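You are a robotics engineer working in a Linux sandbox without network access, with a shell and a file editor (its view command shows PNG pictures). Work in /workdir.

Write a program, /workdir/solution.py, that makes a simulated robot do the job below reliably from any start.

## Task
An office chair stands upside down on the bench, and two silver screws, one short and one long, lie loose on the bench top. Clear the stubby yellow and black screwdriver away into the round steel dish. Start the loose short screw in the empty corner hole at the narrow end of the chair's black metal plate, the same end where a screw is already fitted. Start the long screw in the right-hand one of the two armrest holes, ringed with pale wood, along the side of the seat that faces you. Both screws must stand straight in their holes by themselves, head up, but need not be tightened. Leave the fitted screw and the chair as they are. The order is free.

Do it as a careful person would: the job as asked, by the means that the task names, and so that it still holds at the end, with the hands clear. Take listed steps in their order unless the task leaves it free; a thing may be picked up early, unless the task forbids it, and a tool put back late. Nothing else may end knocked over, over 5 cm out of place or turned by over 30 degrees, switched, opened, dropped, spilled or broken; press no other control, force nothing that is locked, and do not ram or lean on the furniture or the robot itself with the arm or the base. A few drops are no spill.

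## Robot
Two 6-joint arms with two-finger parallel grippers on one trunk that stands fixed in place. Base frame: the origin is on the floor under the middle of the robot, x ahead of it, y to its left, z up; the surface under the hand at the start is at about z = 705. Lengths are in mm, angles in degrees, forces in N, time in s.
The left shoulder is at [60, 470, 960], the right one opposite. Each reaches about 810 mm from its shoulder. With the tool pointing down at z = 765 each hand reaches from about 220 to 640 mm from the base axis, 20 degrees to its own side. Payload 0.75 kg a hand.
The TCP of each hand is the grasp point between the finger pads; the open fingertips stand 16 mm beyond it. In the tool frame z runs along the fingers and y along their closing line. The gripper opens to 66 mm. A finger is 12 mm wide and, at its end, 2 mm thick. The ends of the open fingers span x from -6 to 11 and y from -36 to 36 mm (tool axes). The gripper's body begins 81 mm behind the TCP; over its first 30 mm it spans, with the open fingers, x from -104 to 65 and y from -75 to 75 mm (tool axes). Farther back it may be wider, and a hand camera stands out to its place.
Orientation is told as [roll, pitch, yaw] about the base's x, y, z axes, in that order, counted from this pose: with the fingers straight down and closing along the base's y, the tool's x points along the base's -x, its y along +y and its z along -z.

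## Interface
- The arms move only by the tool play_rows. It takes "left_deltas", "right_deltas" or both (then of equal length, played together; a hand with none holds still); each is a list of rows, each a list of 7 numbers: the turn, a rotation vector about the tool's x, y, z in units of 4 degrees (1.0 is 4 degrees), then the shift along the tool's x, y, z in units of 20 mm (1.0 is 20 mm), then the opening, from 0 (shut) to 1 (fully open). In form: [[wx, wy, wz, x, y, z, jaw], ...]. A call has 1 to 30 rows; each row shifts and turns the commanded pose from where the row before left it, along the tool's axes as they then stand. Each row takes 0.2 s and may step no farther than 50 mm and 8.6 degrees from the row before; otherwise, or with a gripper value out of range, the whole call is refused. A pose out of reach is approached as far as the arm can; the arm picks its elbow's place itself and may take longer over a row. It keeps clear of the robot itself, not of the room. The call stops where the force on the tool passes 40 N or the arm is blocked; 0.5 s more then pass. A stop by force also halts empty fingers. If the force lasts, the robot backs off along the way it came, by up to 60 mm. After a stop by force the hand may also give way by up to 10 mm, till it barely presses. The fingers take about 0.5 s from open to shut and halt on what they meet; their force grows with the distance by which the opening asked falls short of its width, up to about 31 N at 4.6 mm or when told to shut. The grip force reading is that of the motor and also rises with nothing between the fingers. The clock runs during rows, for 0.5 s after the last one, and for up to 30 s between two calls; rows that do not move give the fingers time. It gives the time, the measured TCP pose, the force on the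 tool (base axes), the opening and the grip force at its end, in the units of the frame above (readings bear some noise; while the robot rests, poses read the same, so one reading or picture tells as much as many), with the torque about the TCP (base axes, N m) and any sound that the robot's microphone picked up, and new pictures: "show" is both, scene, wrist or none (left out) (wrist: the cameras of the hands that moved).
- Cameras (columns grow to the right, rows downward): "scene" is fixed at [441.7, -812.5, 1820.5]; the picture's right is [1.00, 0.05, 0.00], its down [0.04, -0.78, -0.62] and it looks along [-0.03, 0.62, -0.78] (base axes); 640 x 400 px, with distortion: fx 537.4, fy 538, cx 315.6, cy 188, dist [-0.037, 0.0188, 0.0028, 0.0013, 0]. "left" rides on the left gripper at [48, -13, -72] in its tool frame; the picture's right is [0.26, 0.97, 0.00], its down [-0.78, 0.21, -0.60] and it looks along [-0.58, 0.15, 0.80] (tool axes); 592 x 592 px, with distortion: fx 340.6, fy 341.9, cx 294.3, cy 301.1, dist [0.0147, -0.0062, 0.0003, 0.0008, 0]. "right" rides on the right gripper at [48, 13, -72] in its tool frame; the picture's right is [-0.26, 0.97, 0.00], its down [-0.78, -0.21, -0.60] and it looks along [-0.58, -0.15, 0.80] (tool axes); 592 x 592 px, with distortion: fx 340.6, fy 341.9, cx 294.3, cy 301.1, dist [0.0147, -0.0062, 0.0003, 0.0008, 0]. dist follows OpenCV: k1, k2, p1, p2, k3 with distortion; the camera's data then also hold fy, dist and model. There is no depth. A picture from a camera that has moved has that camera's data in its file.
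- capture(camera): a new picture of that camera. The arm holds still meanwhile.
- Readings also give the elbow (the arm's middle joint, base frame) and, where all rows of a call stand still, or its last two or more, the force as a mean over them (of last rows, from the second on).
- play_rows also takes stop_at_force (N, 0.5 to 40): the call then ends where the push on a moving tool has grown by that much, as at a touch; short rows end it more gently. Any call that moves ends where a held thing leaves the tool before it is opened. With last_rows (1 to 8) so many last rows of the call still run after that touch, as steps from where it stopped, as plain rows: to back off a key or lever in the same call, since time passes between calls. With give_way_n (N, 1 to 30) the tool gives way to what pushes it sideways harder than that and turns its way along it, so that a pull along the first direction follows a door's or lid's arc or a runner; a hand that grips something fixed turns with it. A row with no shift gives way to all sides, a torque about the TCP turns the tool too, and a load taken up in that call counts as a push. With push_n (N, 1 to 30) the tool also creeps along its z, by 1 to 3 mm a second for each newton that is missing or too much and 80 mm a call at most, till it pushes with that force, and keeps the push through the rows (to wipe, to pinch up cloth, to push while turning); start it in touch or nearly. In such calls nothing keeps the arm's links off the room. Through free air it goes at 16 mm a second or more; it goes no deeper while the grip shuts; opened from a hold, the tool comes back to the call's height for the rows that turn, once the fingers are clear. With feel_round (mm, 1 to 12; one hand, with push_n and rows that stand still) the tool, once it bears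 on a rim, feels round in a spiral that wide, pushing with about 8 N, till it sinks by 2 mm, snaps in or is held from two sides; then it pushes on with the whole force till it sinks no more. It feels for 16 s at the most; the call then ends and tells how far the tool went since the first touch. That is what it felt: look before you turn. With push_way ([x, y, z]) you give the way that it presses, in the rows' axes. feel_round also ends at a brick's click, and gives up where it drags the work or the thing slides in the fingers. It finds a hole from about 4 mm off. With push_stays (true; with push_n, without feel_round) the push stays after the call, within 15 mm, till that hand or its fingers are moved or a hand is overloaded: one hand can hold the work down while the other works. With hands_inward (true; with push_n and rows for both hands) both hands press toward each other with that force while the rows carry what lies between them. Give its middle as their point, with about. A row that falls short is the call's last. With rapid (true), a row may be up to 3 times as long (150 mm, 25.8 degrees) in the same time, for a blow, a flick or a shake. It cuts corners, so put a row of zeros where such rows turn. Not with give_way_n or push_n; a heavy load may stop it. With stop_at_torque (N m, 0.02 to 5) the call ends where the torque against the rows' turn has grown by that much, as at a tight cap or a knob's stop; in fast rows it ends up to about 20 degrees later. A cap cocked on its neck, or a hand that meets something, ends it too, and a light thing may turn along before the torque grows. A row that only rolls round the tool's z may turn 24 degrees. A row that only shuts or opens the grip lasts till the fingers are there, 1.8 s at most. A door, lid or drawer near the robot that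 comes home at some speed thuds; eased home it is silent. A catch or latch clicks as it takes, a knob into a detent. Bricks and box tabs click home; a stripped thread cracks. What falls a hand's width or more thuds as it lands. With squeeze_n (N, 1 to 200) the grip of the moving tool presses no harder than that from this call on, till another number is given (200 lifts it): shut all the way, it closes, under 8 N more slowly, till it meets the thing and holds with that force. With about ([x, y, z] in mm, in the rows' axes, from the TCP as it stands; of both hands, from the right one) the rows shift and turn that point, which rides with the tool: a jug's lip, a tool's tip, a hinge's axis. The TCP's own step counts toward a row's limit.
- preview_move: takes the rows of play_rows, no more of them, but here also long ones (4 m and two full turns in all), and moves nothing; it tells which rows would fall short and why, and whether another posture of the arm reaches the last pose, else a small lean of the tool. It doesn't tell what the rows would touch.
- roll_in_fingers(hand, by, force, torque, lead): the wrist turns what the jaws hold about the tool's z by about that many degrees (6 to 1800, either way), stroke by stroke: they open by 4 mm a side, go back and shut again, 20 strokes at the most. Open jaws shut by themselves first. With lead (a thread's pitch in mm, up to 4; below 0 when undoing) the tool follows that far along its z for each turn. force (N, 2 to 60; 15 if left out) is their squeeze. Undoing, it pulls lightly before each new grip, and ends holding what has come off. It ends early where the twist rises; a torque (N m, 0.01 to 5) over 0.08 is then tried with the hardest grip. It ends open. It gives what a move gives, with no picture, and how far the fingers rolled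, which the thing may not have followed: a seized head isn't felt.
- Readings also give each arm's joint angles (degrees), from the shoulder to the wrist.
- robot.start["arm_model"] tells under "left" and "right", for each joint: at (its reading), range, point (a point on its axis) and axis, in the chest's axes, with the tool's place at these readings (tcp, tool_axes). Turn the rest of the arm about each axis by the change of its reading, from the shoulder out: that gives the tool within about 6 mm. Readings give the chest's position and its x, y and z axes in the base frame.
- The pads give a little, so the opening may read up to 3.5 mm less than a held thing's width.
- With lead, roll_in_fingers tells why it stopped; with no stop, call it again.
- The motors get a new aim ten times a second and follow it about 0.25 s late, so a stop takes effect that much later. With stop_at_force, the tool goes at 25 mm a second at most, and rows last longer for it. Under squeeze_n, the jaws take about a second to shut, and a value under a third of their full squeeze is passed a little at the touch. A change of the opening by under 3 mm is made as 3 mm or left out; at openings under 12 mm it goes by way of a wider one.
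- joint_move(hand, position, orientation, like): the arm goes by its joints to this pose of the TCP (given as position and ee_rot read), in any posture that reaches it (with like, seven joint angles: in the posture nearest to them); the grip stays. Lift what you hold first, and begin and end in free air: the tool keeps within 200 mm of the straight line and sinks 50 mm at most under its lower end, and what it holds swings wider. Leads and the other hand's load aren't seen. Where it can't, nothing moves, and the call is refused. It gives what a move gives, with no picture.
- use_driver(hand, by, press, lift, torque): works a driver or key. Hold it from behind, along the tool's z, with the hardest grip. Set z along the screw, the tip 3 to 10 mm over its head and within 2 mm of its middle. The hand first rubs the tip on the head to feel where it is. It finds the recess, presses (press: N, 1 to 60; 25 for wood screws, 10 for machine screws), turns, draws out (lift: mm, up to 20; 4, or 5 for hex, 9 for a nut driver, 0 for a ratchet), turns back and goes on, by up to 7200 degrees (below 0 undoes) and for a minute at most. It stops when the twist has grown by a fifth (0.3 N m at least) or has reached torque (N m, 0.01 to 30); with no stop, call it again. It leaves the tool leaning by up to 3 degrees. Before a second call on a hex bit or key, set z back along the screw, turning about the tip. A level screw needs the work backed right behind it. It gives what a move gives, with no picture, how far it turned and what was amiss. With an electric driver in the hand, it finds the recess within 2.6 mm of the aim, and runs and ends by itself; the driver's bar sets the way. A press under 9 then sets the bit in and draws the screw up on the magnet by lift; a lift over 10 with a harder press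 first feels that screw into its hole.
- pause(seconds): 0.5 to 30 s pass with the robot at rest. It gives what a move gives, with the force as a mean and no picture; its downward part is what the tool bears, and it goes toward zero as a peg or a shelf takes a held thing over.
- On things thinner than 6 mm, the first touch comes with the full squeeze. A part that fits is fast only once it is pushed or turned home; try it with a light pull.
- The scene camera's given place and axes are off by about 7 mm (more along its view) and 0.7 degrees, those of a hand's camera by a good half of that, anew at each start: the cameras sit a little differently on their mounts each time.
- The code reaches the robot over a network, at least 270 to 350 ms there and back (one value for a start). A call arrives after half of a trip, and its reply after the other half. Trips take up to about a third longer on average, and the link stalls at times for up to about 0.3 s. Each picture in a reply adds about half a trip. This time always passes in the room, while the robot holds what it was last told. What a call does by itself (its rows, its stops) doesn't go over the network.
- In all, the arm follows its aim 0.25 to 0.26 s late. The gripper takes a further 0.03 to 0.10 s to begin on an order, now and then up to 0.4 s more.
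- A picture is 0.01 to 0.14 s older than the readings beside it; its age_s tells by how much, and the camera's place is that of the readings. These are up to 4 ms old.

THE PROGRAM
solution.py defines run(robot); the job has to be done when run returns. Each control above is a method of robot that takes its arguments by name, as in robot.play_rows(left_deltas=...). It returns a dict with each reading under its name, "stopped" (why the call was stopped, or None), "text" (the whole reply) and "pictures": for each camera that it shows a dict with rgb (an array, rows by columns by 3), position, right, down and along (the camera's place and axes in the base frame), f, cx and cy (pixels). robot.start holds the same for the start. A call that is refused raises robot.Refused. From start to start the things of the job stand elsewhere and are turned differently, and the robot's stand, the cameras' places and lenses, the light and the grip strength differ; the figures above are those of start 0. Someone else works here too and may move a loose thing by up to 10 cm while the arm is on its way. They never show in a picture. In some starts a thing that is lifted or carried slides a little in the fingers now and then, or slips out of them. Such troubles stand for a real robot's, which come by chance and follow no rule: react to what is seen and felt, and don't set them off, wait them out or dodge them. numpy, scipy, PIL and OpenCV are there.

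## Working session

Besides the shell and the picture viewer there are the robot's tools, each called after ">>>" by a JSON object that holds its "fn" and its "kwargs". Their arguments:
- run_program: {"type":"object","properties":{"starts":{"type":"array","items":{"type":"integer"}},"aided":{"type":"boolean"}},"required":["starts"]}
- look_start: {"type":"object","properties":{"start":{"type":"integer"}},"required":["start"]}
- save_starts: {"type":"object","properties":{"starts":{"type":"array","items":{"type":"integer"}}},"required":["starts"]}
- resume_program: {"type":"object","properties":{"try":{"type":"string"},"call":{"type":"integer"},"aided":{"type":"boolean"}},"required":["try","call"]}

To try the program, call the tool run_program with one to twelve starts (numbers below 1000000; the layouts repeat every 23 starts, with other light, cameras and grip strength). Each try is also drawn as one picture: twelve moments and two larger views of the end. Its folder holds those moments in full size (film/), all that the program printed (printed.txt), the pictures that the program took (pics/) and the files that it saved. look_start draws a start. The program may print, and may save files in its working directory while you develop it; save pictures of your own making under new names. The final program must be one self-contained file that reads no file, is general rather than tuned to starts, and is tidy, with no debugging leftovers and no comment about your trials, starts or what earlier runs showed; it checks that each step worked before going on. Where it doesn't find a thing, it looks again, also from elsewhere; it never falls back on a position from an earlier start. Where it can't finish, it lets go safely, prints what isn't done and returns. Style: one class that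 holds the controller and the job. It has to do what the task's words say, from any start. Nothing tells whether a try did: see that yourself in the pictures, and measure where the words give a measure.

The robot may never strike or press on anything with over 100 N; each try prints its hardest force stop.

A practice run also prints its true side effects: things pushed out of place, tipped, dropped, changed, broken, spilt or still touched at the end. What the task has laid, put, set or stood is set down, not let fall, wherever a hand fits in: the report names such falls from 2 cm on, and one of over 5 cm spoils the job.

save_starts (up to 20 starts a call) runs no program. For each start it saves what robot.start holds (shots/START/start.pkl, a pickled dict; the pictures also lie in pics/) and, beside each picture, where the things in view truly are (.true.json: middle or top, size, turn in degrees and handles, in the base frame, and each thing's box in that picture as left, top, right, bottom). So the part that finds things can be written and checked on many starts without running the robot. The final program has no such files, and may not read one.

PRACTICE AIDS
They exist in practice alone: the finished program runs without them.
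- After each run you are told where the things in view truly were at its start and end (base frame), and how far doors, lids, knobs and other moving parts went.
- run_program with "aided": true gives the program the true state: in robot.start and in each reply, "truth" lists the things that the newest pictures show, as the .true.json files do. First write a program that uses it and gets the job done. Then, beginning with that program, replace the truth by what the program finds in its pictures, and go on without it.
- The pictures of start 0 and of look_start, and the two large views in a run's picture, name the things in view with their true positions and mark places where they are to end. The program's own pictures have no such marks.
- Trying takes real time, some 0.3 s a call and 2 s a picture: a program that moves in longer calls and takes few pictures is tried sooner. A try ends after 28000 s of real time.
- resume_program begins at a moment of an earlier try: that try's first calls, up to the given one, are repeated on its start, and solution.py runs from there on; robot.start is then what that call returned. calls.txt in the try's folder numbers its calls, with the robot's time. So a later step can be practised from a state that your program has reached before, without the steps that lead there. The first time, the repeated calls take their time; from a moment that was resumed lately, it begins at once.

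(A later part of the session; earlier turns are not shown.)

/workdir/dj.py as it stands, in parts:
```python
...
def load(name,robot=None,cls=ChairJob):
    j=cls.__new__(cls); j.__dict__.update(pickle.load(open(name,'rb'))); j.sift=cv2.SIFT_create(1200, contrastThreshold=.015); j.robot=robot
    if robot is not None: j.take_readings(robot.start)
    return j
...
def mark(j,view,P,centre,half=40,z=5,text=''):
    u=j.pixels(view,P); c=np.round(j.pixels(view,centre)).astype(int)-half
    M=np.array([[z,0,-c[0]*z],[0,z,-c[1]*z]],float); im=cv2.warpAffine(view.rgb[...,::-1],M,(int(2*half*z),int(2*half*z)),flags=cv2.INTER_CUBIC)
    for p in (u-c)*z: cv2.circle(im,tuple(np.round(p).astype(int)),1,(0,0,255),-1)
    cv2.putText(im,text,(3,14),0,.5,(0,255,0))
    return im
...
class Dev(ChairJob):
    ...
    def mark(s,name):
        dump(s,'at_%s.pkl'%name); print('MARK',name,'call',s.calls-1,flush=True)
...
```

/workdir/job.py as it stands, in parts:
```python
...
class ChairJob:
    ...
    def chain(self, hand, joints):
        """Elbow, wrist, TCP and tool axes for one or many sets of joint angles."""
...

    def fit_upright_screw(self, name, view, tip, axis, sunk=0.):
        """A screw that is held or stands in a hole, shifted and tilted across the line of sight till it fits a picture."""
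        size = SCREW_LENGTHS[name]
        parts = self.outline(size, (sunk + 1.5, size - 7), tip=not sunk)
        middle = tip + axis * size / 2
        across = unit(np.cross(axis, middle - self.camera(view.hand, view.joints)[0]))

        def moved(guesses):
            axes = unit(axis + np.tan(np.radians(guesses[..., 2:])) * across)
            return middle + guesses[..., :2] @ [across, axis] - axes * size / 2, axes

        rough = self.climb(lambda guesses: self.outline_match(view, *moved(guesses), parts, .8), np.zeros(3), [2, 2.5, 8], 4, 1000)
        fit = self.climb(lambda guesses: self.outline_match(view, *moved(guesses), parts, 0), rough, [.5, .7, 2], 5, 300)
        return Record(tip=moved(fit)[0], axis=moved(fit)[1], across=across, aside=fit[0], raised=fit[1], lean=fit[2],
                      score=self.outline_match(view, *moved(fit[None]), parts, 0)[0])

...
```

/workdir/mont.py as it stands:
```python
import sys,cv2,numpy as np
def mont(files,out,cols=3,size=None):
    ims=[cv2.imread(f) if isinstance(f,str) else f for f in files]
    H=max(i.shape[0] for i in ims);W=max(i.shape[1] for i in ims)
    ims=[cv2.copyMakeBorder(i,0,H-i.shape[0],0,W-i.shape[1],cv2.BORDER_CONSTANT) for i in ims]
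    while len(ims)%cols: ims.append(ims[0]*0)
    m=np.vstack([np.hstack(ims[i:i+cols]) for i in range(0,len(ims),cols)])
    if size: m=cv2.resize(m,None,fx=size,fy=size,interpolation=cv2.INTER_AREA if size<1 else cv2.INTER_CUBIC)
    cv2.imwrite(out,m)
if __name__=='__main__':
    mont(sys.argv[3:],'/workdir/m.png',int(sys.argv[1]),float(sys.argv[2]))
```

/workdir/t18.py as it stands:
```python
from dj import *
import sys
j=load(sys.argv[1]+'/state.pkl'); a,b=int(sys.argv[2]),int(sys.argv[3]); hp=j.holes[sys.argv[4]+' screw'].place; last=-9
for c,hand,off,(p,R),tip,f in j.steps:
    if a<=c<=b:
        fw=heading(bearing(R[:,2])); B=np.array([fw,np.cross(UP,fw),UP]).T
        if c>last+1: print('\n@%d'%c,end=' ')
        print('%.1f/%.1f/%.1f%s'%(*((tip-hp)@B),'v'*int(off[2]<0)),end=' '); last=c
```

>>> {"fn": "resume_program", "kwargs": {"try": "029_start9", "call": 182, "aided": true}}

```text
start 9: the program ran to its end; ended at 741 s after 303 calls; force stops 0; side effects: none; picture: runs/033_start9/film.png
truly, at the start (base frame, mm): stubby screwdriver middle [465.0, -156.0, 801.0], turned -17.0 degrees; screw dish middle [249.0, -186.0, 718.0], turned -166.0 degrees; short screw middle [314.0, 69.0, 710.0], turned 0.0 degrees; near left plate hole top [591.0, -20.0, 780.0], turned -102.0 degrees; long screw middle [285.0, -14.0, 710.0], turned -90.0 degrees; near right armrest hole top [460.0, -165.0, 780.0], turned -102.0 degrees; castor socket middle [517.0, -396.0, 1135.0], turned to 0.0 degrees (shut 0.0, open 360.0); gas lift middle [650.0, -127.0, 1061.0], slid to -0.0 (shut -100.0, open 0.0); five-star base middle [650.0, -127.0, 1120.0], turned to -0.0 degrees (shut 0.0, open 360.0); red screwdriver middle [644.0, 43.0, 800.0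], turned 174.0 degrees; tension knob middle [650.0, -201.0, 852.0], turned to 360.0 degrees (shut 0.0, open 1440.0); tilt housing middle [650.0, -134.0, 840.0], turned to -0.0 degrees (shut 0.0, open 12.0); short screw middle [709.0, -20.0, 779.0], turned -82.0 degrees; tilt mechanism middle [650.0, -121.0, 803.0], turned -90.0 degrees; chair seat middle [668.0, -113.0, 745.0], turned -102.0 degrees; height lever middle [747.0, -102.0, 845.0], turned to -0.0 degrees (shut 0.0, open 12.0)
truly, at the end (base frame, mm): stubby screwdriver middle [244.0, -194.0, 726.0], turned -57.0 degrees; screw dish middle [250.0, -190.0, 718.0], turned -166.0 degrees; short screw middle [589.0, -18.0, 792.0], turned 120.0 degrees; near left plate hole top [591.0, -20.0, 780.0], turned -102.0 degrees; long screw middle [285.0, -14.0, 710.0], turned -90.0 degrees; near right armrest hole top [460.0, -165.0, 780.0], turned -102.0 degrees; tilt housing middle [650.0, -134.0, 840.0], turned to -0.0 degrees (shut 0.0, open 12.0); tilt mechanism middle [650.0, -121.0, 803.0], turned -90.0 degrees; chair seat middle [668.0, -113.0, 745.0], turned -102.0 degrees; tension knob middle [650.0, -201.0, 852.0], turned to 360.0 degrees (shut 0.0, open 1440.0); short screw middle [709.0, -20.0, 779.0], turned -82.0 degrees; red screwdriver middle [644.0, 43.0, 800.0], turned 174.0 degrees; height lever middle [747.0, -102.0, 845.0], turned to -0.0 degrees (shut 0.0, open 12.0); gas lift middle [650.0, -127.0, 1061.0], slid to -0.1 (shut -100.0, open 0.0); five-star base middle [650.0, -127.0, 1120.0], turned to -0.0 degrees (shut 0.0, open 360.0); castor middle [349.0, -102.0, 1167.0], turned -102.0 degrees
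truly, parts that move: castor socket turns from 0 (shut) to 360 (open) degrees: 0 at the start, 0 to 0 on the way, -0 at the end; gas lift slides from -100 (shut) to 0 (open) mm: -0 at the start, -0.1 to -0 on the way, -0.1 at the end; five-star base turns from 0 (shut) to 360 (open) degrees: -0 at the start, -0 to -0 on the way, -0 at the end; tension knob turns from 0 (shut) to 1440 (open) degrees: 360 at the start, 360 to 360 on the way, 360 at the end; tilt housing turns from 0 (shut) to 12 (open) degrees: -0 at the start, -0 to -0 on the way, -0 at the end; height lever turns from 0 (shut) to 12 (open) degrees: -0 at the start, -0 to -0 on the way, -0 at the end
412 s
```

```bash
cd /workdir && grep -v "hover =\|come_down" runs/033_start9/log.txt | sed 's/fit_upright_screw/fit/; s/tip=.*aside/aside/; s/way=.*place/place/' | cut -c1-150; python3 t18.py runs/033_start9 0 900 short
```

```text
plan_insertions = [{hand=right place=[580.9,-26.4,807.8] cost=2.83 entry=[46.7,51.,58.4,-41.2,34.8,57.6]}, {hand=left place=[583.,-17.7,807.8] cost=4.
>set_in  @445
    fit[<view left 45>] = {aside=0.14 raised=-0.37 lean=-2.82 score=0.17} @447 0s
    shank_end = [-0.50, 1.41] @447 0s
    fit[<view left 46>] = {aside=0.01 raised=1.85 lean=0.33 score=0.19} @449 0s
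    shank_end = [-2.00, 1.71] @449 0s
  find_hole[<view left 46>] = {place=[590.8,-24.1,786.] score=0.81} @450 0s
    sink[[585.6,-19.4,786.]] = 3.14 @481 30s
    fit[<view left 47>] = {aside=0.02 raised=2.01 lean=0.22 score=0.23} @484 0s
    shank_end = [-2.10, 1.73] @484 0s
  find_hole[<view left 47>] = {place=[586.8,-21.2,789.1] score=0.85} @485 0s
  steer_down[[586.9,-21.3,789.1]] = [586.1,-21.2,787.8] @496 10s
  sink[[586.1,-21.2,789.1]] = -1.71 @500 5s
    fit[<view left 48>] = {aside=-0.02 raised=1.96 lean=0.01 score=0.23} @503 0s
    shank_end = [-1.90, 1.50] @503 0s
  find_hole[<view left 48>] = {place=[586.8,-21.2,789.1] score=0.81} @504 0s
  steer_down[[587.,-21.4,789.1]] = [586.6,-21.8,788.2] @515 11s
  sink[[586.6,-21.8,789.1]] = -1.57 @522 12s
    fit[<view left 49>] = {aside=-0.02 raised=0.83 lean=-0.46 score=0.18} @525 0s
    shank_end = [-1.00, 1.07] @525 0s
  find_hole[<view left 49>] = {place=[586.8,-21.2,789.1] score=0.85} @526 0s
  steer_down[[587.,-21.2,789.1]] = [587.,-21.5,788.7] @566 41s
  sink[[587.,-21.5,789.1]] = -4.83 @578 18s
    fit[<view left 50>] = {aside=0.02 raised=1.40 lean=-0.06 score=0.26} @581 0s
    shank_end = [0.10, 1.35] @581 0s
  find_hole[<view left 50>] = {place=[586.8,-20.8,789.1] score=0.80} @582 0s
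  steer_down[[586.8,-20.3,789.1]] = [586.7,-19.8,788.3] @590 8s
  sink[[586.7,-19.8,789.1]] = -3.42 @598 11s
    fit[<view left 51>] = {aside=0.15 raised=-0.32 lean=-0.85 score=0.24} @601 0s
    shank_end = [-0.00, 1.77] @601 0s
  find_hole[<view left 51>] = {place=[587.2,-21.2,789.1] score=0.85} @602 0s
  steer_down[[587.2,-20.9,789.1]] = [587.4,-20.6,789.1] @620 19s
  sink[[587.4,-20.6,789.1]] = -8.74 @634 22s
set_in = True @634 236s
[{'name': 'short screw', 'centre': [590.0, -20.0, 793.0], 'size': [13.0, 13.0, 26.0], 'yaw': 121.0, 'tilt': 3, 'foot_top_z': [780.0, 806.0]}] [587.2,-
>set_in  @636
    fit[<view left 53>] = {aside=-0.12 raised=1.61 lean=-0.92 score=0.26} @638 0s
    shank_end = [-0.10, 1.24] @638 0s
    fit[<view left 54>] = {aside=0.02 raised=-0.62 lean=1.57 score=0.23} @640 0s
    shank_end = [0.30, 1.88] @640 0s
  find_hole[<view left 54>] = {place=[587.,-21.,789.1] score=0.88} @641 0s
    sink[[581.8,-16.3,789.1]] = 0.36 @653 14s
    fit[<view left 55>] = {aside=-0.06 raised=-0.01 lean=0.53 score=0.28} @656 0s
    shank_end = [0.30, 1.80] @656 0s
  find_hole[<view left 55>] = {place=[586.2,-20.8,789.5] score=0.83} @657 0s
  steer_down[[586.3,-20.9,789.5]] = [585.9,-20.5,788.4] @663 6s
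  sink[[585.9,-20.5,789.5]] = -8.18 @674 15s
set_in = True @674 51s
[{'name': 'short screw', 'centre': [590.0, -19.0, 793.0], 'size': [13.0, 13.0, 26.0], 'yaw': 120.0, 'tilt': 8, 'foot_top_z': [779.0, 807.0]}] [586.2,-
>set_in  @676
    fit[<view left 57>] = {aside=-0.10 raised=0.11 lean=-0.60 score=0.30} @678 0s
    shank_end = [0.20, 1.11] @678 0s
    fit[<view left 58>] = {aside=-0.01 raised=-0.36 lean=0.77 score=0.25} @680 0s
    shank_end = [0.20, 2.04] @680 0s
  find_hole[<view left 58>] = {place=[586.,-20.6,789.5] score=0.88} @681 0s
    sink[[580.8,-15.9,789.5]] = 16.52 @695 14s
    fit[<view left 59>] = {aside=0.01 raised=-0.34 lean=0.28 score=0.25} @698 0s
    shank_end = [0.40, 2.00] @698 0s
  find_hole[<view left 59>] = {place=[585.8,-20.6,789.5] score=0.89} @699 0s
    sink[[580.6,-15.9,789.5]] = 0.17 @711 15s
    fit[<view left 60>] = {aside=-0.00 raised=-0.48 lean=-0.04 score=0.30} @714 0s
    shank_end = [0.10, 1.52] @714 0s
  find_hole[<view left 60>] = {place=[586.,-20.6,789.7] score=0.80} @715 0s
  steer_down[[586.,-20.6,789.7]] = [585.6,-19.5,788.4] @725 9s
  sink[[585.6,-19.5,789.7]] = -9.32 @737 19s
set_in = True @737 83s
[{'name': 'short screw', 'centre': [590.0, -19.0, 793.0], 'size': [13.0, 13.0, 26.0], 'yaw': 119.0, 'tilt': 11, 'foot_top_z': [778.0, 807.0]}] [586.,-
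MARK in call 738
>release left @738
  set_jaws[20] = 19.50 @739 4s
  set_jaws[36] = 35.60 @740 2s
  set_jaws[66.00] = 65.50 @743 1s
release = None @743 11s
>inspect short screw @743
  fit[<view left 62>] = {aside=-1.64 raised=-2.97 lean=13.17 score=0.23} @745 0s
  fit[<view right 63>] = {aside=-2.57 raised=-2.45 lean=11.24 score=0.19} @748 0s
inspect = [0.03,0.28,0.96] @748 18s
[{'name': 'short screw', 'centre': [589.0, -18.0, 792.0], 'size': [13.0, 13.0, 26.0], 'yaw': 120.0, 'tilt': 15, 'foot_top_z': [778.0, 807.0]}]

@452 -1.0/0.8/10.7v -1.0/0.8/11.2v -0.8/0.6/11.6v -0.6/0.7/12.1v -0.2/0.5/12.7v 0.8/0.3/13.5v 1.4/0.4/14.1v 1.5/0.5/13.5v -1.6/0.9/11.2v -1.7/0.9/11.4v -1.5/0.8/11.5v -1.1/0.7/11.8v -0.6/0.8/12.6v -0.4/0.8/12.7v -0.2/0.8/12.9v 0.5/0.8/13.2v 1.4/0.6/14.1v 1.2/0.9/13.3v 0.3/0.8/12.3v -0.1/1.0/11.2v -0.1/0.9/10.9v -0.1/0.8/10.6v -1.7/0.5/6.3v -1.6/0.4/6.2v -1.8/0.6/4.5v -1.8/0.7/3.7v -1.9/0.6/3.0v -1.6/0.7/1.4v -1.6/0.7/-0.5v -1.6/0.5/-2.1v 
@487 0.9/0.3/8.0v 0.4/0.3/7.3v -0.8/-0.0/2.1v 0.9/-0.9/3.2 1.0/-0.5/2.2 1.0/-0.5/2.0 0.7/-0.6/-0.5 1.9/1.6/0.7 2.0/-0.2/0.6 0.4/-0.3/-1.9 0.5/-0.4/-2.0v 0.6/-0.3/-2.2v 0.9/-0.3/-2.0v 1.0/-0.3/-2.2v 
@506 -0.1/-0.2/5.7v 1.1/-0.1/5.6 1.0/-0.1/5.1v 0.2/-0.3/1.9v 1.6/0.9/2.7 1.4/0.7/2.1 0.8/-1.5/-0.3 0.7/0.6/-0.7 0.9/0.9/-0.8 1.3/-0.5/-1.5 2.3/-1.4/-0.3v 2.6/-1.4/-0.3v 2.2/-0.9/-2.1v 2.3/-0.8/-2.1v 2.4/-0.9/-2.1v 2.7/-0.9/-2.1v 2.9/-0.8/-2.1v 
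@528 1.2/0.4/7.3v 1.4/0.4/6.9v 1.6/0.5/5.1v 2.6/0.5/6.1v 2.6/-0.1/5.9 0.0/-0.6/3.5 0.2/-0.1/4.0 2.2/0.0/5.7 0.5/1.2/4.1 0.7/1.2/4.1 0.7/-0.5/4.3 1.4/-0.3/4.9 1.5/1.1/4.9v 1.5/1.2/4.7v 1.5/1.4/4.6 2.3/-0.8/4.4 0.9/-0.8/2.3 0.9/-0.6/2.2 0.8/0.6/2.2 0.7/0.7/2.0 0.7/0.7/1.8 1.0/1.2/1.6 1.8/-0.8/2.7 1.5/1.5/2.2 1.4/1.4/2.1 0.7/-0.7/1.2 0.7/-0.7/1.2 1.0/0.5/1.4 2.0/0.7/2.4v 2.5/0.6/2.7 0.2/-0.3/0.1 0.1/-0.9/-0.1 2.5/0.4/2.1 0.7/0.8/0.2 0.4/0.8/-0.1 0.8/-0.1/0.2 0.9/-0.0/0.2 1.0/0.1/0.2 1.3/0.1/-1.0v 1.5/0.1/-1.3v 2.7/0.1/-1.4v 4.6/0.1/0.2v 2.4/1.2/-3.1v 2.3/1.3/-3.3v 2.4/1.2/-3.5v 2.6/1.2/-4.0v 1.7/1.3/-5.2v 1.7/1.4/-5.3v 1.8/1.3/-5.3v 2.1/1.2/-5.3v 2.4/1.3/-5.4v 
@584 0.3/0.3/6.8 -0.7/0.4/3.4v -0.8/0.2/3.0 -0.4/0.6/2.0 -0.9/0.8/-0.2 1.8/0.8/2.2 -0.1/1.1/-1.4 0.1/1.1/-1.3v 0.0/1.0/-1.5v -0.0/0.7/-3.0v -0.0/0.9/-3.8v 0.6/0.8/-3.9v 1.3/0.6/-3.9v 2.0/0.7/-4.0v 2.6/0.8/-3.9v 
@604 2.4/-0.4/8.7 2.1/0.0/8.0 1.5/0.1/6.8v 1.2/1.4/5.8v 0.1/0.9/4.6v 1.3/0.7/4.5 1.8/0.4/4.9v 2.5/0.2/5.3v 0.7/0.3/1.9 0.6/0.2/1.6 0.5/0.4/1.4 0.4/0.2/1.3 1.5/1.6/1.9 1.1/1.0/1.8 1.1/1.0/1.5v 1.3/1.0/1.3v 1.1/1.0/-0.5v 0.4/0.8/-2.6v 0.8/0.7/-3.9v 1.0/0.6/-4.3v 1.8/0.5/-4.3v 2.8/0.4/-4.0v 2.9/0.2/-5.5v 2.1/0.3/-7.8v 2.0/0.4/-8.0v 2.1/0.3/-8.7v 2.0/0.5/-9.6v 2.2/0.4/-9.6v 2.5/0.5/-9.6v 3.1/0.4/-9.3v 3.2/0.4/-9.3v 
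@643 -6.4/-1.7/8.2v -7.0/-0.6/6.6v -7.8/-0.8/1.7v -6.6/-1.5/1.9v -4.0/0.0/3.6v -4.2/-0.2/3.2v -5.6/-2.3/0.3v -5.7/-1.6/-0.2v -5.2/-1.1/-0.0v -4.9/-0.9/-0.1v -4.9/-0.7/-0.2v 
@659 0.6/0.7/5.7v 0.3/0.7/4.6v -0.9/0.1/1.2v -0.9/-0.2/-0.8 -0.2/0.0/-1.2 0.5/0.1/-0.8v 0.8/-0.0/-0.6v 0.6/0.1/-1.7v -0.1/-0.2/-5.6v 0.3/-0.1/-5.5v 0.2/-0.0/-7.3v 0.5/0.2/-8.3v 0.7/0.1/-8.6v 1.3/0.2/-8.5v 1.4/0.3/-8.3v 1.7/0.5/-8.3v 
@683 -6.0/-0.3/15.5v -5.0/-0.1/16.5v -5.8/-0.6/15.9v -5.8/-0.7/16.1v -5.6/-0.5/16.4v -5.2/-1.0/17.4v -5.4/-0.7/17.4v -5.2/-0.1/17.2v -5.4/-0.1/16.8v -5.8/-1.0/16.4v -6.4/0.5/16.4v -6.4/0.7/16.3v -6.3/0.4/16.3v 
@701 -7.5/-0.4/10.1v -7.8/-0.4/7.4v -7.7/-0.3/6.5v -8.1/-0.5/4.5v -7.9/-0.6/4.4v -8.0/-0.4/1.2v -8.1/-0.6/0.0v -7.6/-0.6/0.1v -7.5/-0.5/0.0v -6.9/-0.5/0.0v -6.4/-0.5/0.0v 
@717 -0.3/0.3/6.3v -1.2/0.4/4.1v -1.4/0.3/3.6 0.4/-0.4/4.2 0.3/-0.4/3.5v 0.2/-0.7/2.9v -0.3/-0.5/0.4 -0.5/0.4/0.4 -1.1/0.5/-1.3 -1.0/0.5/-1.7v -1.0/0.3/-2.0v -0.9/0.4/-3.5v -0.7/0.5/-3.5v -0.4/0.4/-3.8v -0.1/0.2/-6.5v -0.8/0.3/-8.7v -0.6/0.3/-9.1v 0.1/0.4/-9.4v 0.8/0.4/-9.4v 1.4/0.5/-9.4v 1.4/0.7/-9.3v 
```

```bash
cd /workdir && cat > t23.py <<'E'
from dj import *
from mont import mont
j=load('runs/033_start9/state.pkl'); ims=[]
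for n in (45,47,51,54,58,60):
    v=j.all[n]; p,R=j.chain(v.hand,v.joints+j.arms[v.hand].errors[:6])[2:]
    v.rgb=np.uint8(255*(v.rgb/255.)**.6)
    t=[t for t in v.truth if t['name']=='short screw' and t['centre'][0]<650][0]
    ims.append(mark(j,v,np.zeros((0,3)),p+R@[3,0,15],45,4,'%d tilt %d'%(n,t['tilt'])))
mont(ims,'m.png',3)
E
python3 t23.py
```

```text
(no output)
```

View /workdir/m.png

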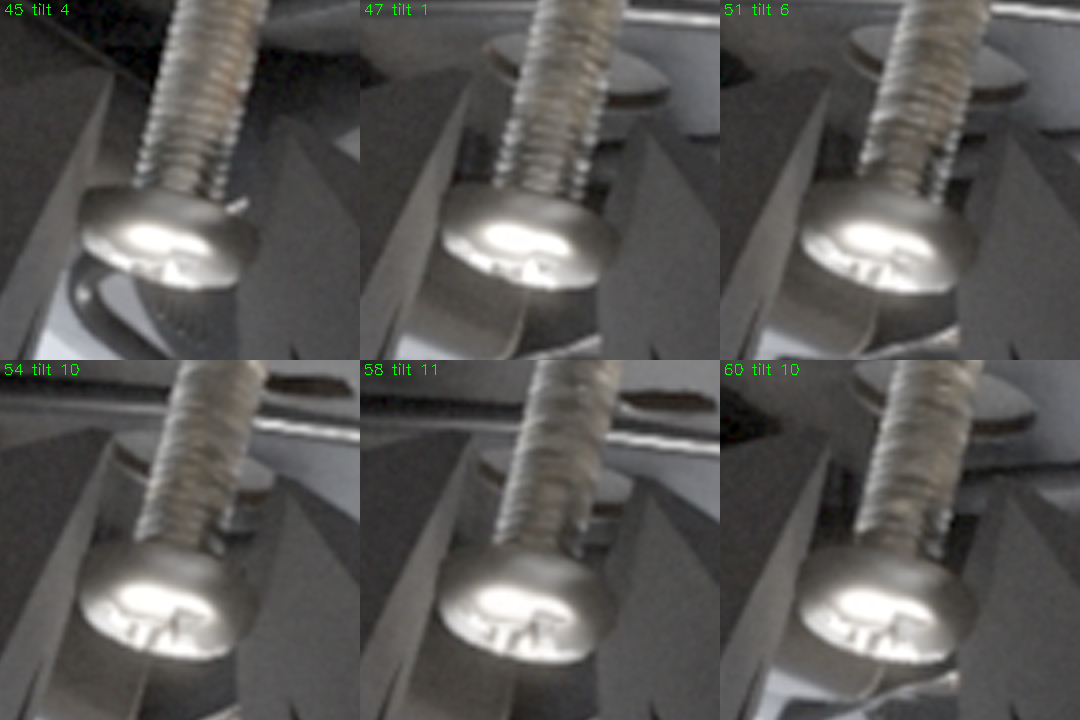

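```bash
cd /workdir && ls && wc -l parts/*.py && cat parts/00_head.py parts/10_kin.py parts/20_motion.py
```

```text
__pycache__
core.py
crop.py
dev
dj.py
dv.py
ed.py
job.py
lib.py
m.png
m2.png
m_left.png
m_right.png
m_scene.png
mk.sh
mont.py
o.txt
parts
parts_v1
pics
plot.py
runs
shots
solution.py
start0
t0.py
t1.py
t10.py
t11.py
t12.py
t13.py
t14.py
t15.py
t16.py
t17.py
t18.py
t19.py
t2.py
t20.py
t21.py
t22.py
t23.py
t3.py
t4.py
t5.py
t6.py
t7.py
t8.py
t9.py
tab.py
tr.py
  149 parts/00_head.py
   61 parts/10_kin.py
   95 parts/20_motion.py
  123 parts/30_plan.py
  120 parts/40_cam.py
  263 parts/50_find.py
  217 parts/60_steps.py
  157 parts/70_screws.py
 1185 total
"""Puts the stubby screwdriver into the dish and starts two screws in an upturned office chair.

Lengths are in mm and angles in degrees. A pose is a place and a matrix whose columns are the tool's axes.
"""
from itertools import product
from types import SimpleNamespace as Record

import cv2
import numpy as np
from scipy import ndimage
from scipy.optimize import least_squares
from scipy.spatial.transform import Rotation

HANDS = ('left', 'right')
OTHER = {'left': 'right', 'right': 'left'}
JOINTS = [0, 1, 3, 4, 5, 6]                  # the readings that belong to real joints
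UP = np.array([0., 0., 1.])
TOOL_DOWN = np.diag([-1., 1., -1.])          # the tool's axes at roll = pitch = yaw = 0
FULL_OPENING = 66.
SLAB_FRONT, SLAB_TOP = 165., 835.            # the plate that carries the robot's shoulders
BENCH_HEIGHT = 705.                          # as told; measured before anything is touched
HEADROOM = 45.                               # kept over the bench and the seat while travelling
RISE = 85.                                   # from how high a hand comes straight down on its work

# Balls that cover a hand, as x, y, z (tool axes) and radius.
HAND_BALLS = np.array([[0, 0, -150, 42], [0, 45, -97, 30], [0, -45, -97, 30], [30, 0, -97, 35], [-40, 0, -105, 35],
                       [-78, 0, -92, 36], [48, 0, -72, 22], [0, 28, -55, 24], [0, -28, -55, 24], [0, 0, -15, 18]], float)
# Corners of a finger, with y counted from its pad.
FINGER = np.array([[-6, 0, 16], [6, 0, 16], [-6, 2, 16], [6, 2, 16], [-10, 0, -60], [26, 0, -50], [27, 36, -50], [-10, 36, -60]])

# The chair's build, in its own axes: the origin is the foot of its column on the upturned face of the seat,
# x runs across the seat away from the robot and y toward the plate's narrow end.
SEAT_THICKNESS = 80.
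SEAT_MIDDLE, SEAT_HALF_SIDE = np.array([0, 25.]), np.array([250, 235.])
ARMREST_HOLES = np.array([[-190, -38, 0], [-172, 92, 0], [178, 88, 0], [190, -38, 0.]])    # the near right one first
PLATE_HOLE = np.array([-59, 107, 3.])
BLACK_SPOTS = np.array([[-20, -30, 0], [-15, 10, 0], [20, -60, 0], [-60, -90, 0], [-252, -90, 0], [-243, 20, 0.]])
CLOTH_SPOTS = np.array([[-90, 0, 0], [-130, 90, 0], [-150, -130, 0], [0, -155, 0], [-150, 25, 0.]])
# Rods that cover its housing, knob and column, and one leg of the star with its castor: both ends and a radius.
CHAIR_RODS = np.array([[0, -50, 10, 0, 45, 10, 42], [0, -64, 22, 0, -82, 90, 32], [0, 0, 0, 0, 0, 330, 30.]])
LEG_RODS = np.array([[0, 0, 305, 300, 0, 343, 12], [295, 0, 360, 295, 0, 392, 22.]])
LEG_BERTH = 18.                              # added to the legs' radii, as their place is known only roughly

SCREW_LENGTHS = {'short screw': 26., 'long screw': 34.}
HOLES = {'short screw': PLATE_HOLE, 'long screw': ARMREST_HOLES[0]}
PLATE_THICKNESS, SLOT_RADIUS, SLOT_STRETCH = 3., 4., 3.
BORE_RADIUS, NUT_RADIUS, BORE_DEPTH = 3.5, 5.3, 5.
SLANT = 34.                                  # a screw is taken with the fingers leaning this far toward its tip
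SHANK_RADIUS, HEAD_RADIUS, HEAD_HEIGHT = 3., 6.5, 4.
HANDLE_RADIUS, BELLY = 15.5, 20.             # the screwdriver's handle is thickest this far behind its middle
DISH_RADIUS, DISH_HEIGHT, FLOOR_RADIUS, DISH_FLOOR = 69., 26., 56.5, 5.

# Postures to look round from: the wrist's place, and the tool's azimuth, tilt and roll.
OUTLOOKS = [((140, 210, 1240), 50, 10), ((140, 210, 1240), 22, 12), ((140, 210, 1240), -5, 8), ((200, 210, 1120), 20, 10, -40),
            ((190, 210, 1020), 10, 35, -90), ((190, 210, 1020), 25, 40)]
MORE_OUTLOOKS = [((150, 300, 1240), 40, 12), ((150, 130, 1240), 5, 12), ((150, 130, 1240), 65, 12), ((180, 210, 1100), -15, 20)]


def unit(v):
    v = np.asarray(v, float)
    return v / np.linalg.norm(v, axis=-1, keepdims=True)


def length(v):
    return np.linalg.norm(v, axis=-1)


def wrap(angle):
    return (np.asarray(angle) + 180) % 360 - 180


def bearing(v):
    v = np.asarray(v)
    return np.degrees(np.arctan2(v[..., 1], v[..., 0]))


def rotation(vector):
    return Rotation.from_rotvec(vector, degrees=True).as_matrix()


def rotation_vector(matrix):
    return Rotation.from_matrix(matrix).as_rotvec(degrees=True)


def about_x(angle):
    return rotation(np.multiply.outer(angle, [1., 0., 0.]))


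def about_y(angle):
    return rotation(np.multiply.outer(angle, [0., 1., 0.]))


def about_z(angle):
    return rotation(np.multiply.outer(angle, UP))


def heading(angle):
    return about_z(angle)[..., 0]


def leaning(azimuth, tilt, roll=0.):
    """Tool axes for fingers that lean from straight down toward an azimuth; at roll 0 the camera trails."""
    return about_z(azimuth) @ about_y(180 - np.asarray(tilt)) @ about_z(roll)


def combinations(*choices):
    """One array per list of choices, together holding every combination."""
    return np.array(list(product(*choices)), float).T


def disc_mean(picture, outer, inner=0.):
    """The mean round every pixel over a disc or a ring; the radii are in pixels."""
    distance = np.hypot(*np.ogrid[-int(outer) - 1:int(outer) + 2, -int(outer) - 1:int(outer) + 2])
    weights = np.clip(outer + .5 - distance, 0, 1) * (np.clip(distance - inner + .5, 0, 1) if inner else 1)
    return cv2.filter2D(picture, -1, weights / weights.sum())


def peak(scores):
    return np.unravel_index(np.argmax(scores), scores.shape)


def sample(picture, spots):
    """A picture's values at (column, row) spots, blended between its pixels."""
    return ndimage.map_coordinates(picture, [spots[..., 1], spots[..., 0]], order=1, mode='nearest')


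class ChairJob:
    """The controller of both arms, and the job."""

    def __init__(self, robot):
        self.robot = robot
        self.random = np.random.default_rng(0)
        self.sift = cv2.SIFT_create(1200, contrastThreshold=.015)
        self.arms = {hand: self.build_arm(hand) for hand in HANDS}
        self.views, self.matches = [], []
        self.bench = BENCH_HEIGHT
        self.chair = None
        self.last_seen = {}                  # where the loose things were, by name
        self.holes = {}
        self.obstacles = []                  # upright cylinders to keep clear of: the middle of the top and a radius
        self.taken_from = None               # the pose in which the thing in the hand was picked up
        self.working = None                  # the one hand that isn't parked
        self.take_readings(robot.start)
        for hand, arm in self.arms.items():
            picture = robot.start['pictures'][hand]
            place, axes = self.pose(hand)
            arm.camera_place = (picture['position'] - place) @ axes
            arm.camera_axes = rotation(rotation_vector(axes.T @ np.c_[picture['right'], picture['down'], picture['along']]))

    # ------------------------------------------------------------------ kinematics

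    def build_arm(self, hand):
        start = self.robot.start
        model = start['arm_model'][hand]
        points = np.array(model['point'])
        upper = points[3] - points[1]
        azimuth = -np.sign(points[1, 1]) * model['at'][0]
        return Record(sign=-np.sign(points[1, 1]), shoulder=start['chest position'] + points[1],
                      upper=length(upper), fore=length(points[5] - points[3]), hand=length(model['tcp'] - points[5]),
                      bend=np.degrees(np.arctan2(upper @ heading(azimuth), upper[2])) - model['at'][1],
                      limits=np.array(model['range'])[JOINTS].T,
                      errors=np.zeros(12),            # of the six joint readings, the camera's place and its axes
                      lead=np.array([0, -.5, 0, 0, 0, 0]),     # by how much the command is ahead of the joints
                      jaw=1., joints=None)

    def chain(self, hand, joints):
        """Elbow, wrist, TCP and tool axes for one or many sets of joint angles."""
        arm, q = self.arms[hand], np.asarray(joints, float).T
        plane = about_z(arm.sign * q[0])
        elbow = arm.shoulder + (plane @ about_y(q[1] + arm.bend))[..., 2] * arm.upper
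        forearm = plane @ about_y(q[1] + q[2])
        wrist = elbow + forearm[..., 2] * arm.fore
        axes = forearm @ about_z(arm.sign * q[3]) @ about_y(q[4]) @ about_z(arm.sign * q[5])
        return elbow, wrist, wrist + axes[..., 2] * arm.hand, axes

    def joints_for(self, hand, place, axes):
        """Joint angles for one or many poses; a pose out of reach gives a stretched elbow."""
        arm = self.arms[hand]
        wrist = place - axes[..., 2] * arm.hand - arm.shoulder
        span, a, b = length(wrist), arm.upper, arm.fore
        elbow, rise, inner = np.degrees(np.arccos(np.clip(
            [(span ** 2 - a * a - b * b) / (2 * a * b), wrist[..., 2] / span, (span ** 2 + a * a - b * b) / (2 * a * span)],
            -1, 1)))
        rest = (about_z(bearing(wrist)) @ about_y(rise - inner + elbow)).swapaxes(-1, -2) @ axes
        return np.stack([arm.sign * bearing(wrist), rise - inner - arm.bend, elbow + arm.bend,
                         arm.sign * bearing(rest[..., 2]), np.degrees(np.arccos(np.clip(rest[..., 2, 2], -1, 1))),
                         arm.sign * bearing(rest[..., 2, :] * [-1, 1, 0])], axis=-1)

    def take_readings(self, reply):
        """Keeps a reply; the joint angles are refined by the pose, which is told more finely."""
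        self.reply = reply
        for hand, arm in self.arms.items():
            told = np.array(reply[hand + '_joint angles'])[JOINTS]
            axes = Rotation.from_euler('xyz', reply[hand + '_ee_rot'], degrees=True).as_matrix() @ TOOL_DOWN
            fine = self.joints_for(hand, np.array(reply[hand + '_position']), axes)
            arm.joints = fine if np.abs(fine - told).max() < .5 else told

    def joints(self, hand):
        return self.arms[hand].joints + self.arms[hand].errors[:6]

    def pose(self, hand):
        return self.chain(hand, self.joints(hand))[2:]

    def where(self, hand, point):
        place, axes = self.pose(hand)
        return place + axes @ point

    def width(self, hand):
        return self.reply[hand + '_width']

    # ------------------------------------------------------------------ moving

    def play(self, hand, rows, **options):
        """Plays rows of any number; tells whether all of them ran."""
        for first in range(0, len(rows), 30):
            self.take_readings(self.robot.play_rows(**{hand + '_deltas': rows[first:first + 30]}, **options))
            if self.reply['stopped']:
                self.arms[hand].lead = np.zeros(6)
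                return False
        return True

    def still_row(self, hand):
        return [0.] * 6 + [self.arms[hand].jaw]

    def rows_between(self, hand, start, goal):
        """The rows that take the command straight from one posture to another."""
        (place, next_place), (axes, next_axes) = self.chain(hand, np.array([start, goal]))[2:]
        turn, shift = rotation_vector(axes.T @ next_axes), next_place - place
        count = int(max(length(shift) / 48, length(turn) / 8.4)) + 1
        return [np.r_[turn / count / 4, shift @ axes @ rotation(turn * part / count) / count / 20, self.arms[hand].jaw].tolist()
                for part in range(count)]

    def slack(self, hand, joints):
        """How far the command has to be behind or ahead of each joint before friction and weight let it move."""
        reach = length((self.chain(hand, joints)[1] - self.arms[hand].shoulder)[:2])
        return np.array([-.15, -1.3 - reach / 700, -.5, -.1, -.3, -.1]), np.array([.15, .5, .4, .1, .2, .1])

    def follow(self, hand, path):
        """Moves through a list of joint angles, leading each joint by its slack; tells whether the arm arrived."""
        arm = self.arms[hand]
        begin = last = arm.joints
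        lead, rows = arm.lead, []
        for joints in np.asarray(path) - arm.errors[:6]:
            behind, ahead = self.slack(hand, joints)
            command = last + lead
            lead = np.where(joints - last > .03, ahead, np.where(joints - last < -.03, behind, lead))
            rows += self.rows_between(hand, command, joints + lead)
            last = joints
        if not self.play(hand, rows + [self.still_row(hand)]):
            return False
        left_over = np.clip(last + lead - arm.joints, *self.slack(hand, arm.joints))
        arm.lead = np.where(np.abs(arm.joints - begin) > .2, lead, left_over)
        return np.abs(arm.joints - last).max() < 4

    def line_to(self, hand, place, axes=None, step=20.):
        """Moves straight to a pose, by so many mm a row."""
        start, start_axes = self.pose(hand)
        turn = np.zeros(3) if axes is None else rotation_vector(start_axes.T @ axes)
        count = int(max(length(place - start) / step, length(turn) / 5)) + 1
        parts = np.arange(1, count + 1)[:, None] / count
        path = self.joints_for(hand, start + (place - start) * parts, start_axes @ rotation(turn * parts))
        return self.follow(hand, path)

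    def nudge(self, hand, offset, point=np.zeros(3)):
        """Moves a point of the tool a little by the shoulder's pitch and the wrist alone, as the other joints stick and jump."""
        arm, fine = self.arms[hand], np.eye(6)[[1, 3, 4, 5]] / 100
        places, axes = self.chain(hand, self.joints(hand) + np.r_[np.zeros((1, 6)), fine])[2:]
        spots = places + axes @ point
        effect = np.c_[spots[1:] - spots[0], rotation_vector(axes[1:] @ axes[0].T) / 10]
        command = arm.joints + arm.lead
        aim = command + np.linalg.lstsq(effect.T, np.r_[offset, 0, 0, 0], rcond=None)[0] @ fine
        if not self.play(hand, self.rows_between(hand, command, aim)):
            return False
        arm.lead = aim - arm.joints
        return True

    def lift(self, hand, height):
        return self.line_to(hand, self.pose(hand)[0] + height * UP, step=12)

    def sink(self, hand, place, doubt, point):
        """Lowers a point of the tool by small steps till the tool bears on something, at most by the doubt under a place.

        Returns how far above the place the point has come to rest, or None if the arm was stopped.
        """
        heights = []
        for _ in range(30):
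            error = place - self.where(hand, point)
            heights.append(-error[2])
            if heights[-1] < -doubt or (len(heights) > 4 and np.ptp(heights[-5:]) < .7):
                break
            if not self.nudge(hand, np.r_[.7 * error[:2] * (1 - 1 / max(length(error[:2]), 1)), -1.4], point):
                return None
        return heights[-1]

    def come_down(self, hand, place, axes, doubt, point=np.zeros(3)):
        """Goes to just above a place, and sinks from there."""
        arrived = self.line_to(hand, place + (doubt + 6) * UP - axes @ point, axes, step=10)
        return self.sink(hand, place, doubt, point) if arrived else None

    def set_jaws(self, hand, opening):
        """Opens or shuts the fingers and returns the opening at which they have come to rest."""
        self.arms[hand].jaw = float(opening / FULL_OPENING)
        self.play(hand, [self.still_row(hand)] * 4)
        return self.width(hand)
```

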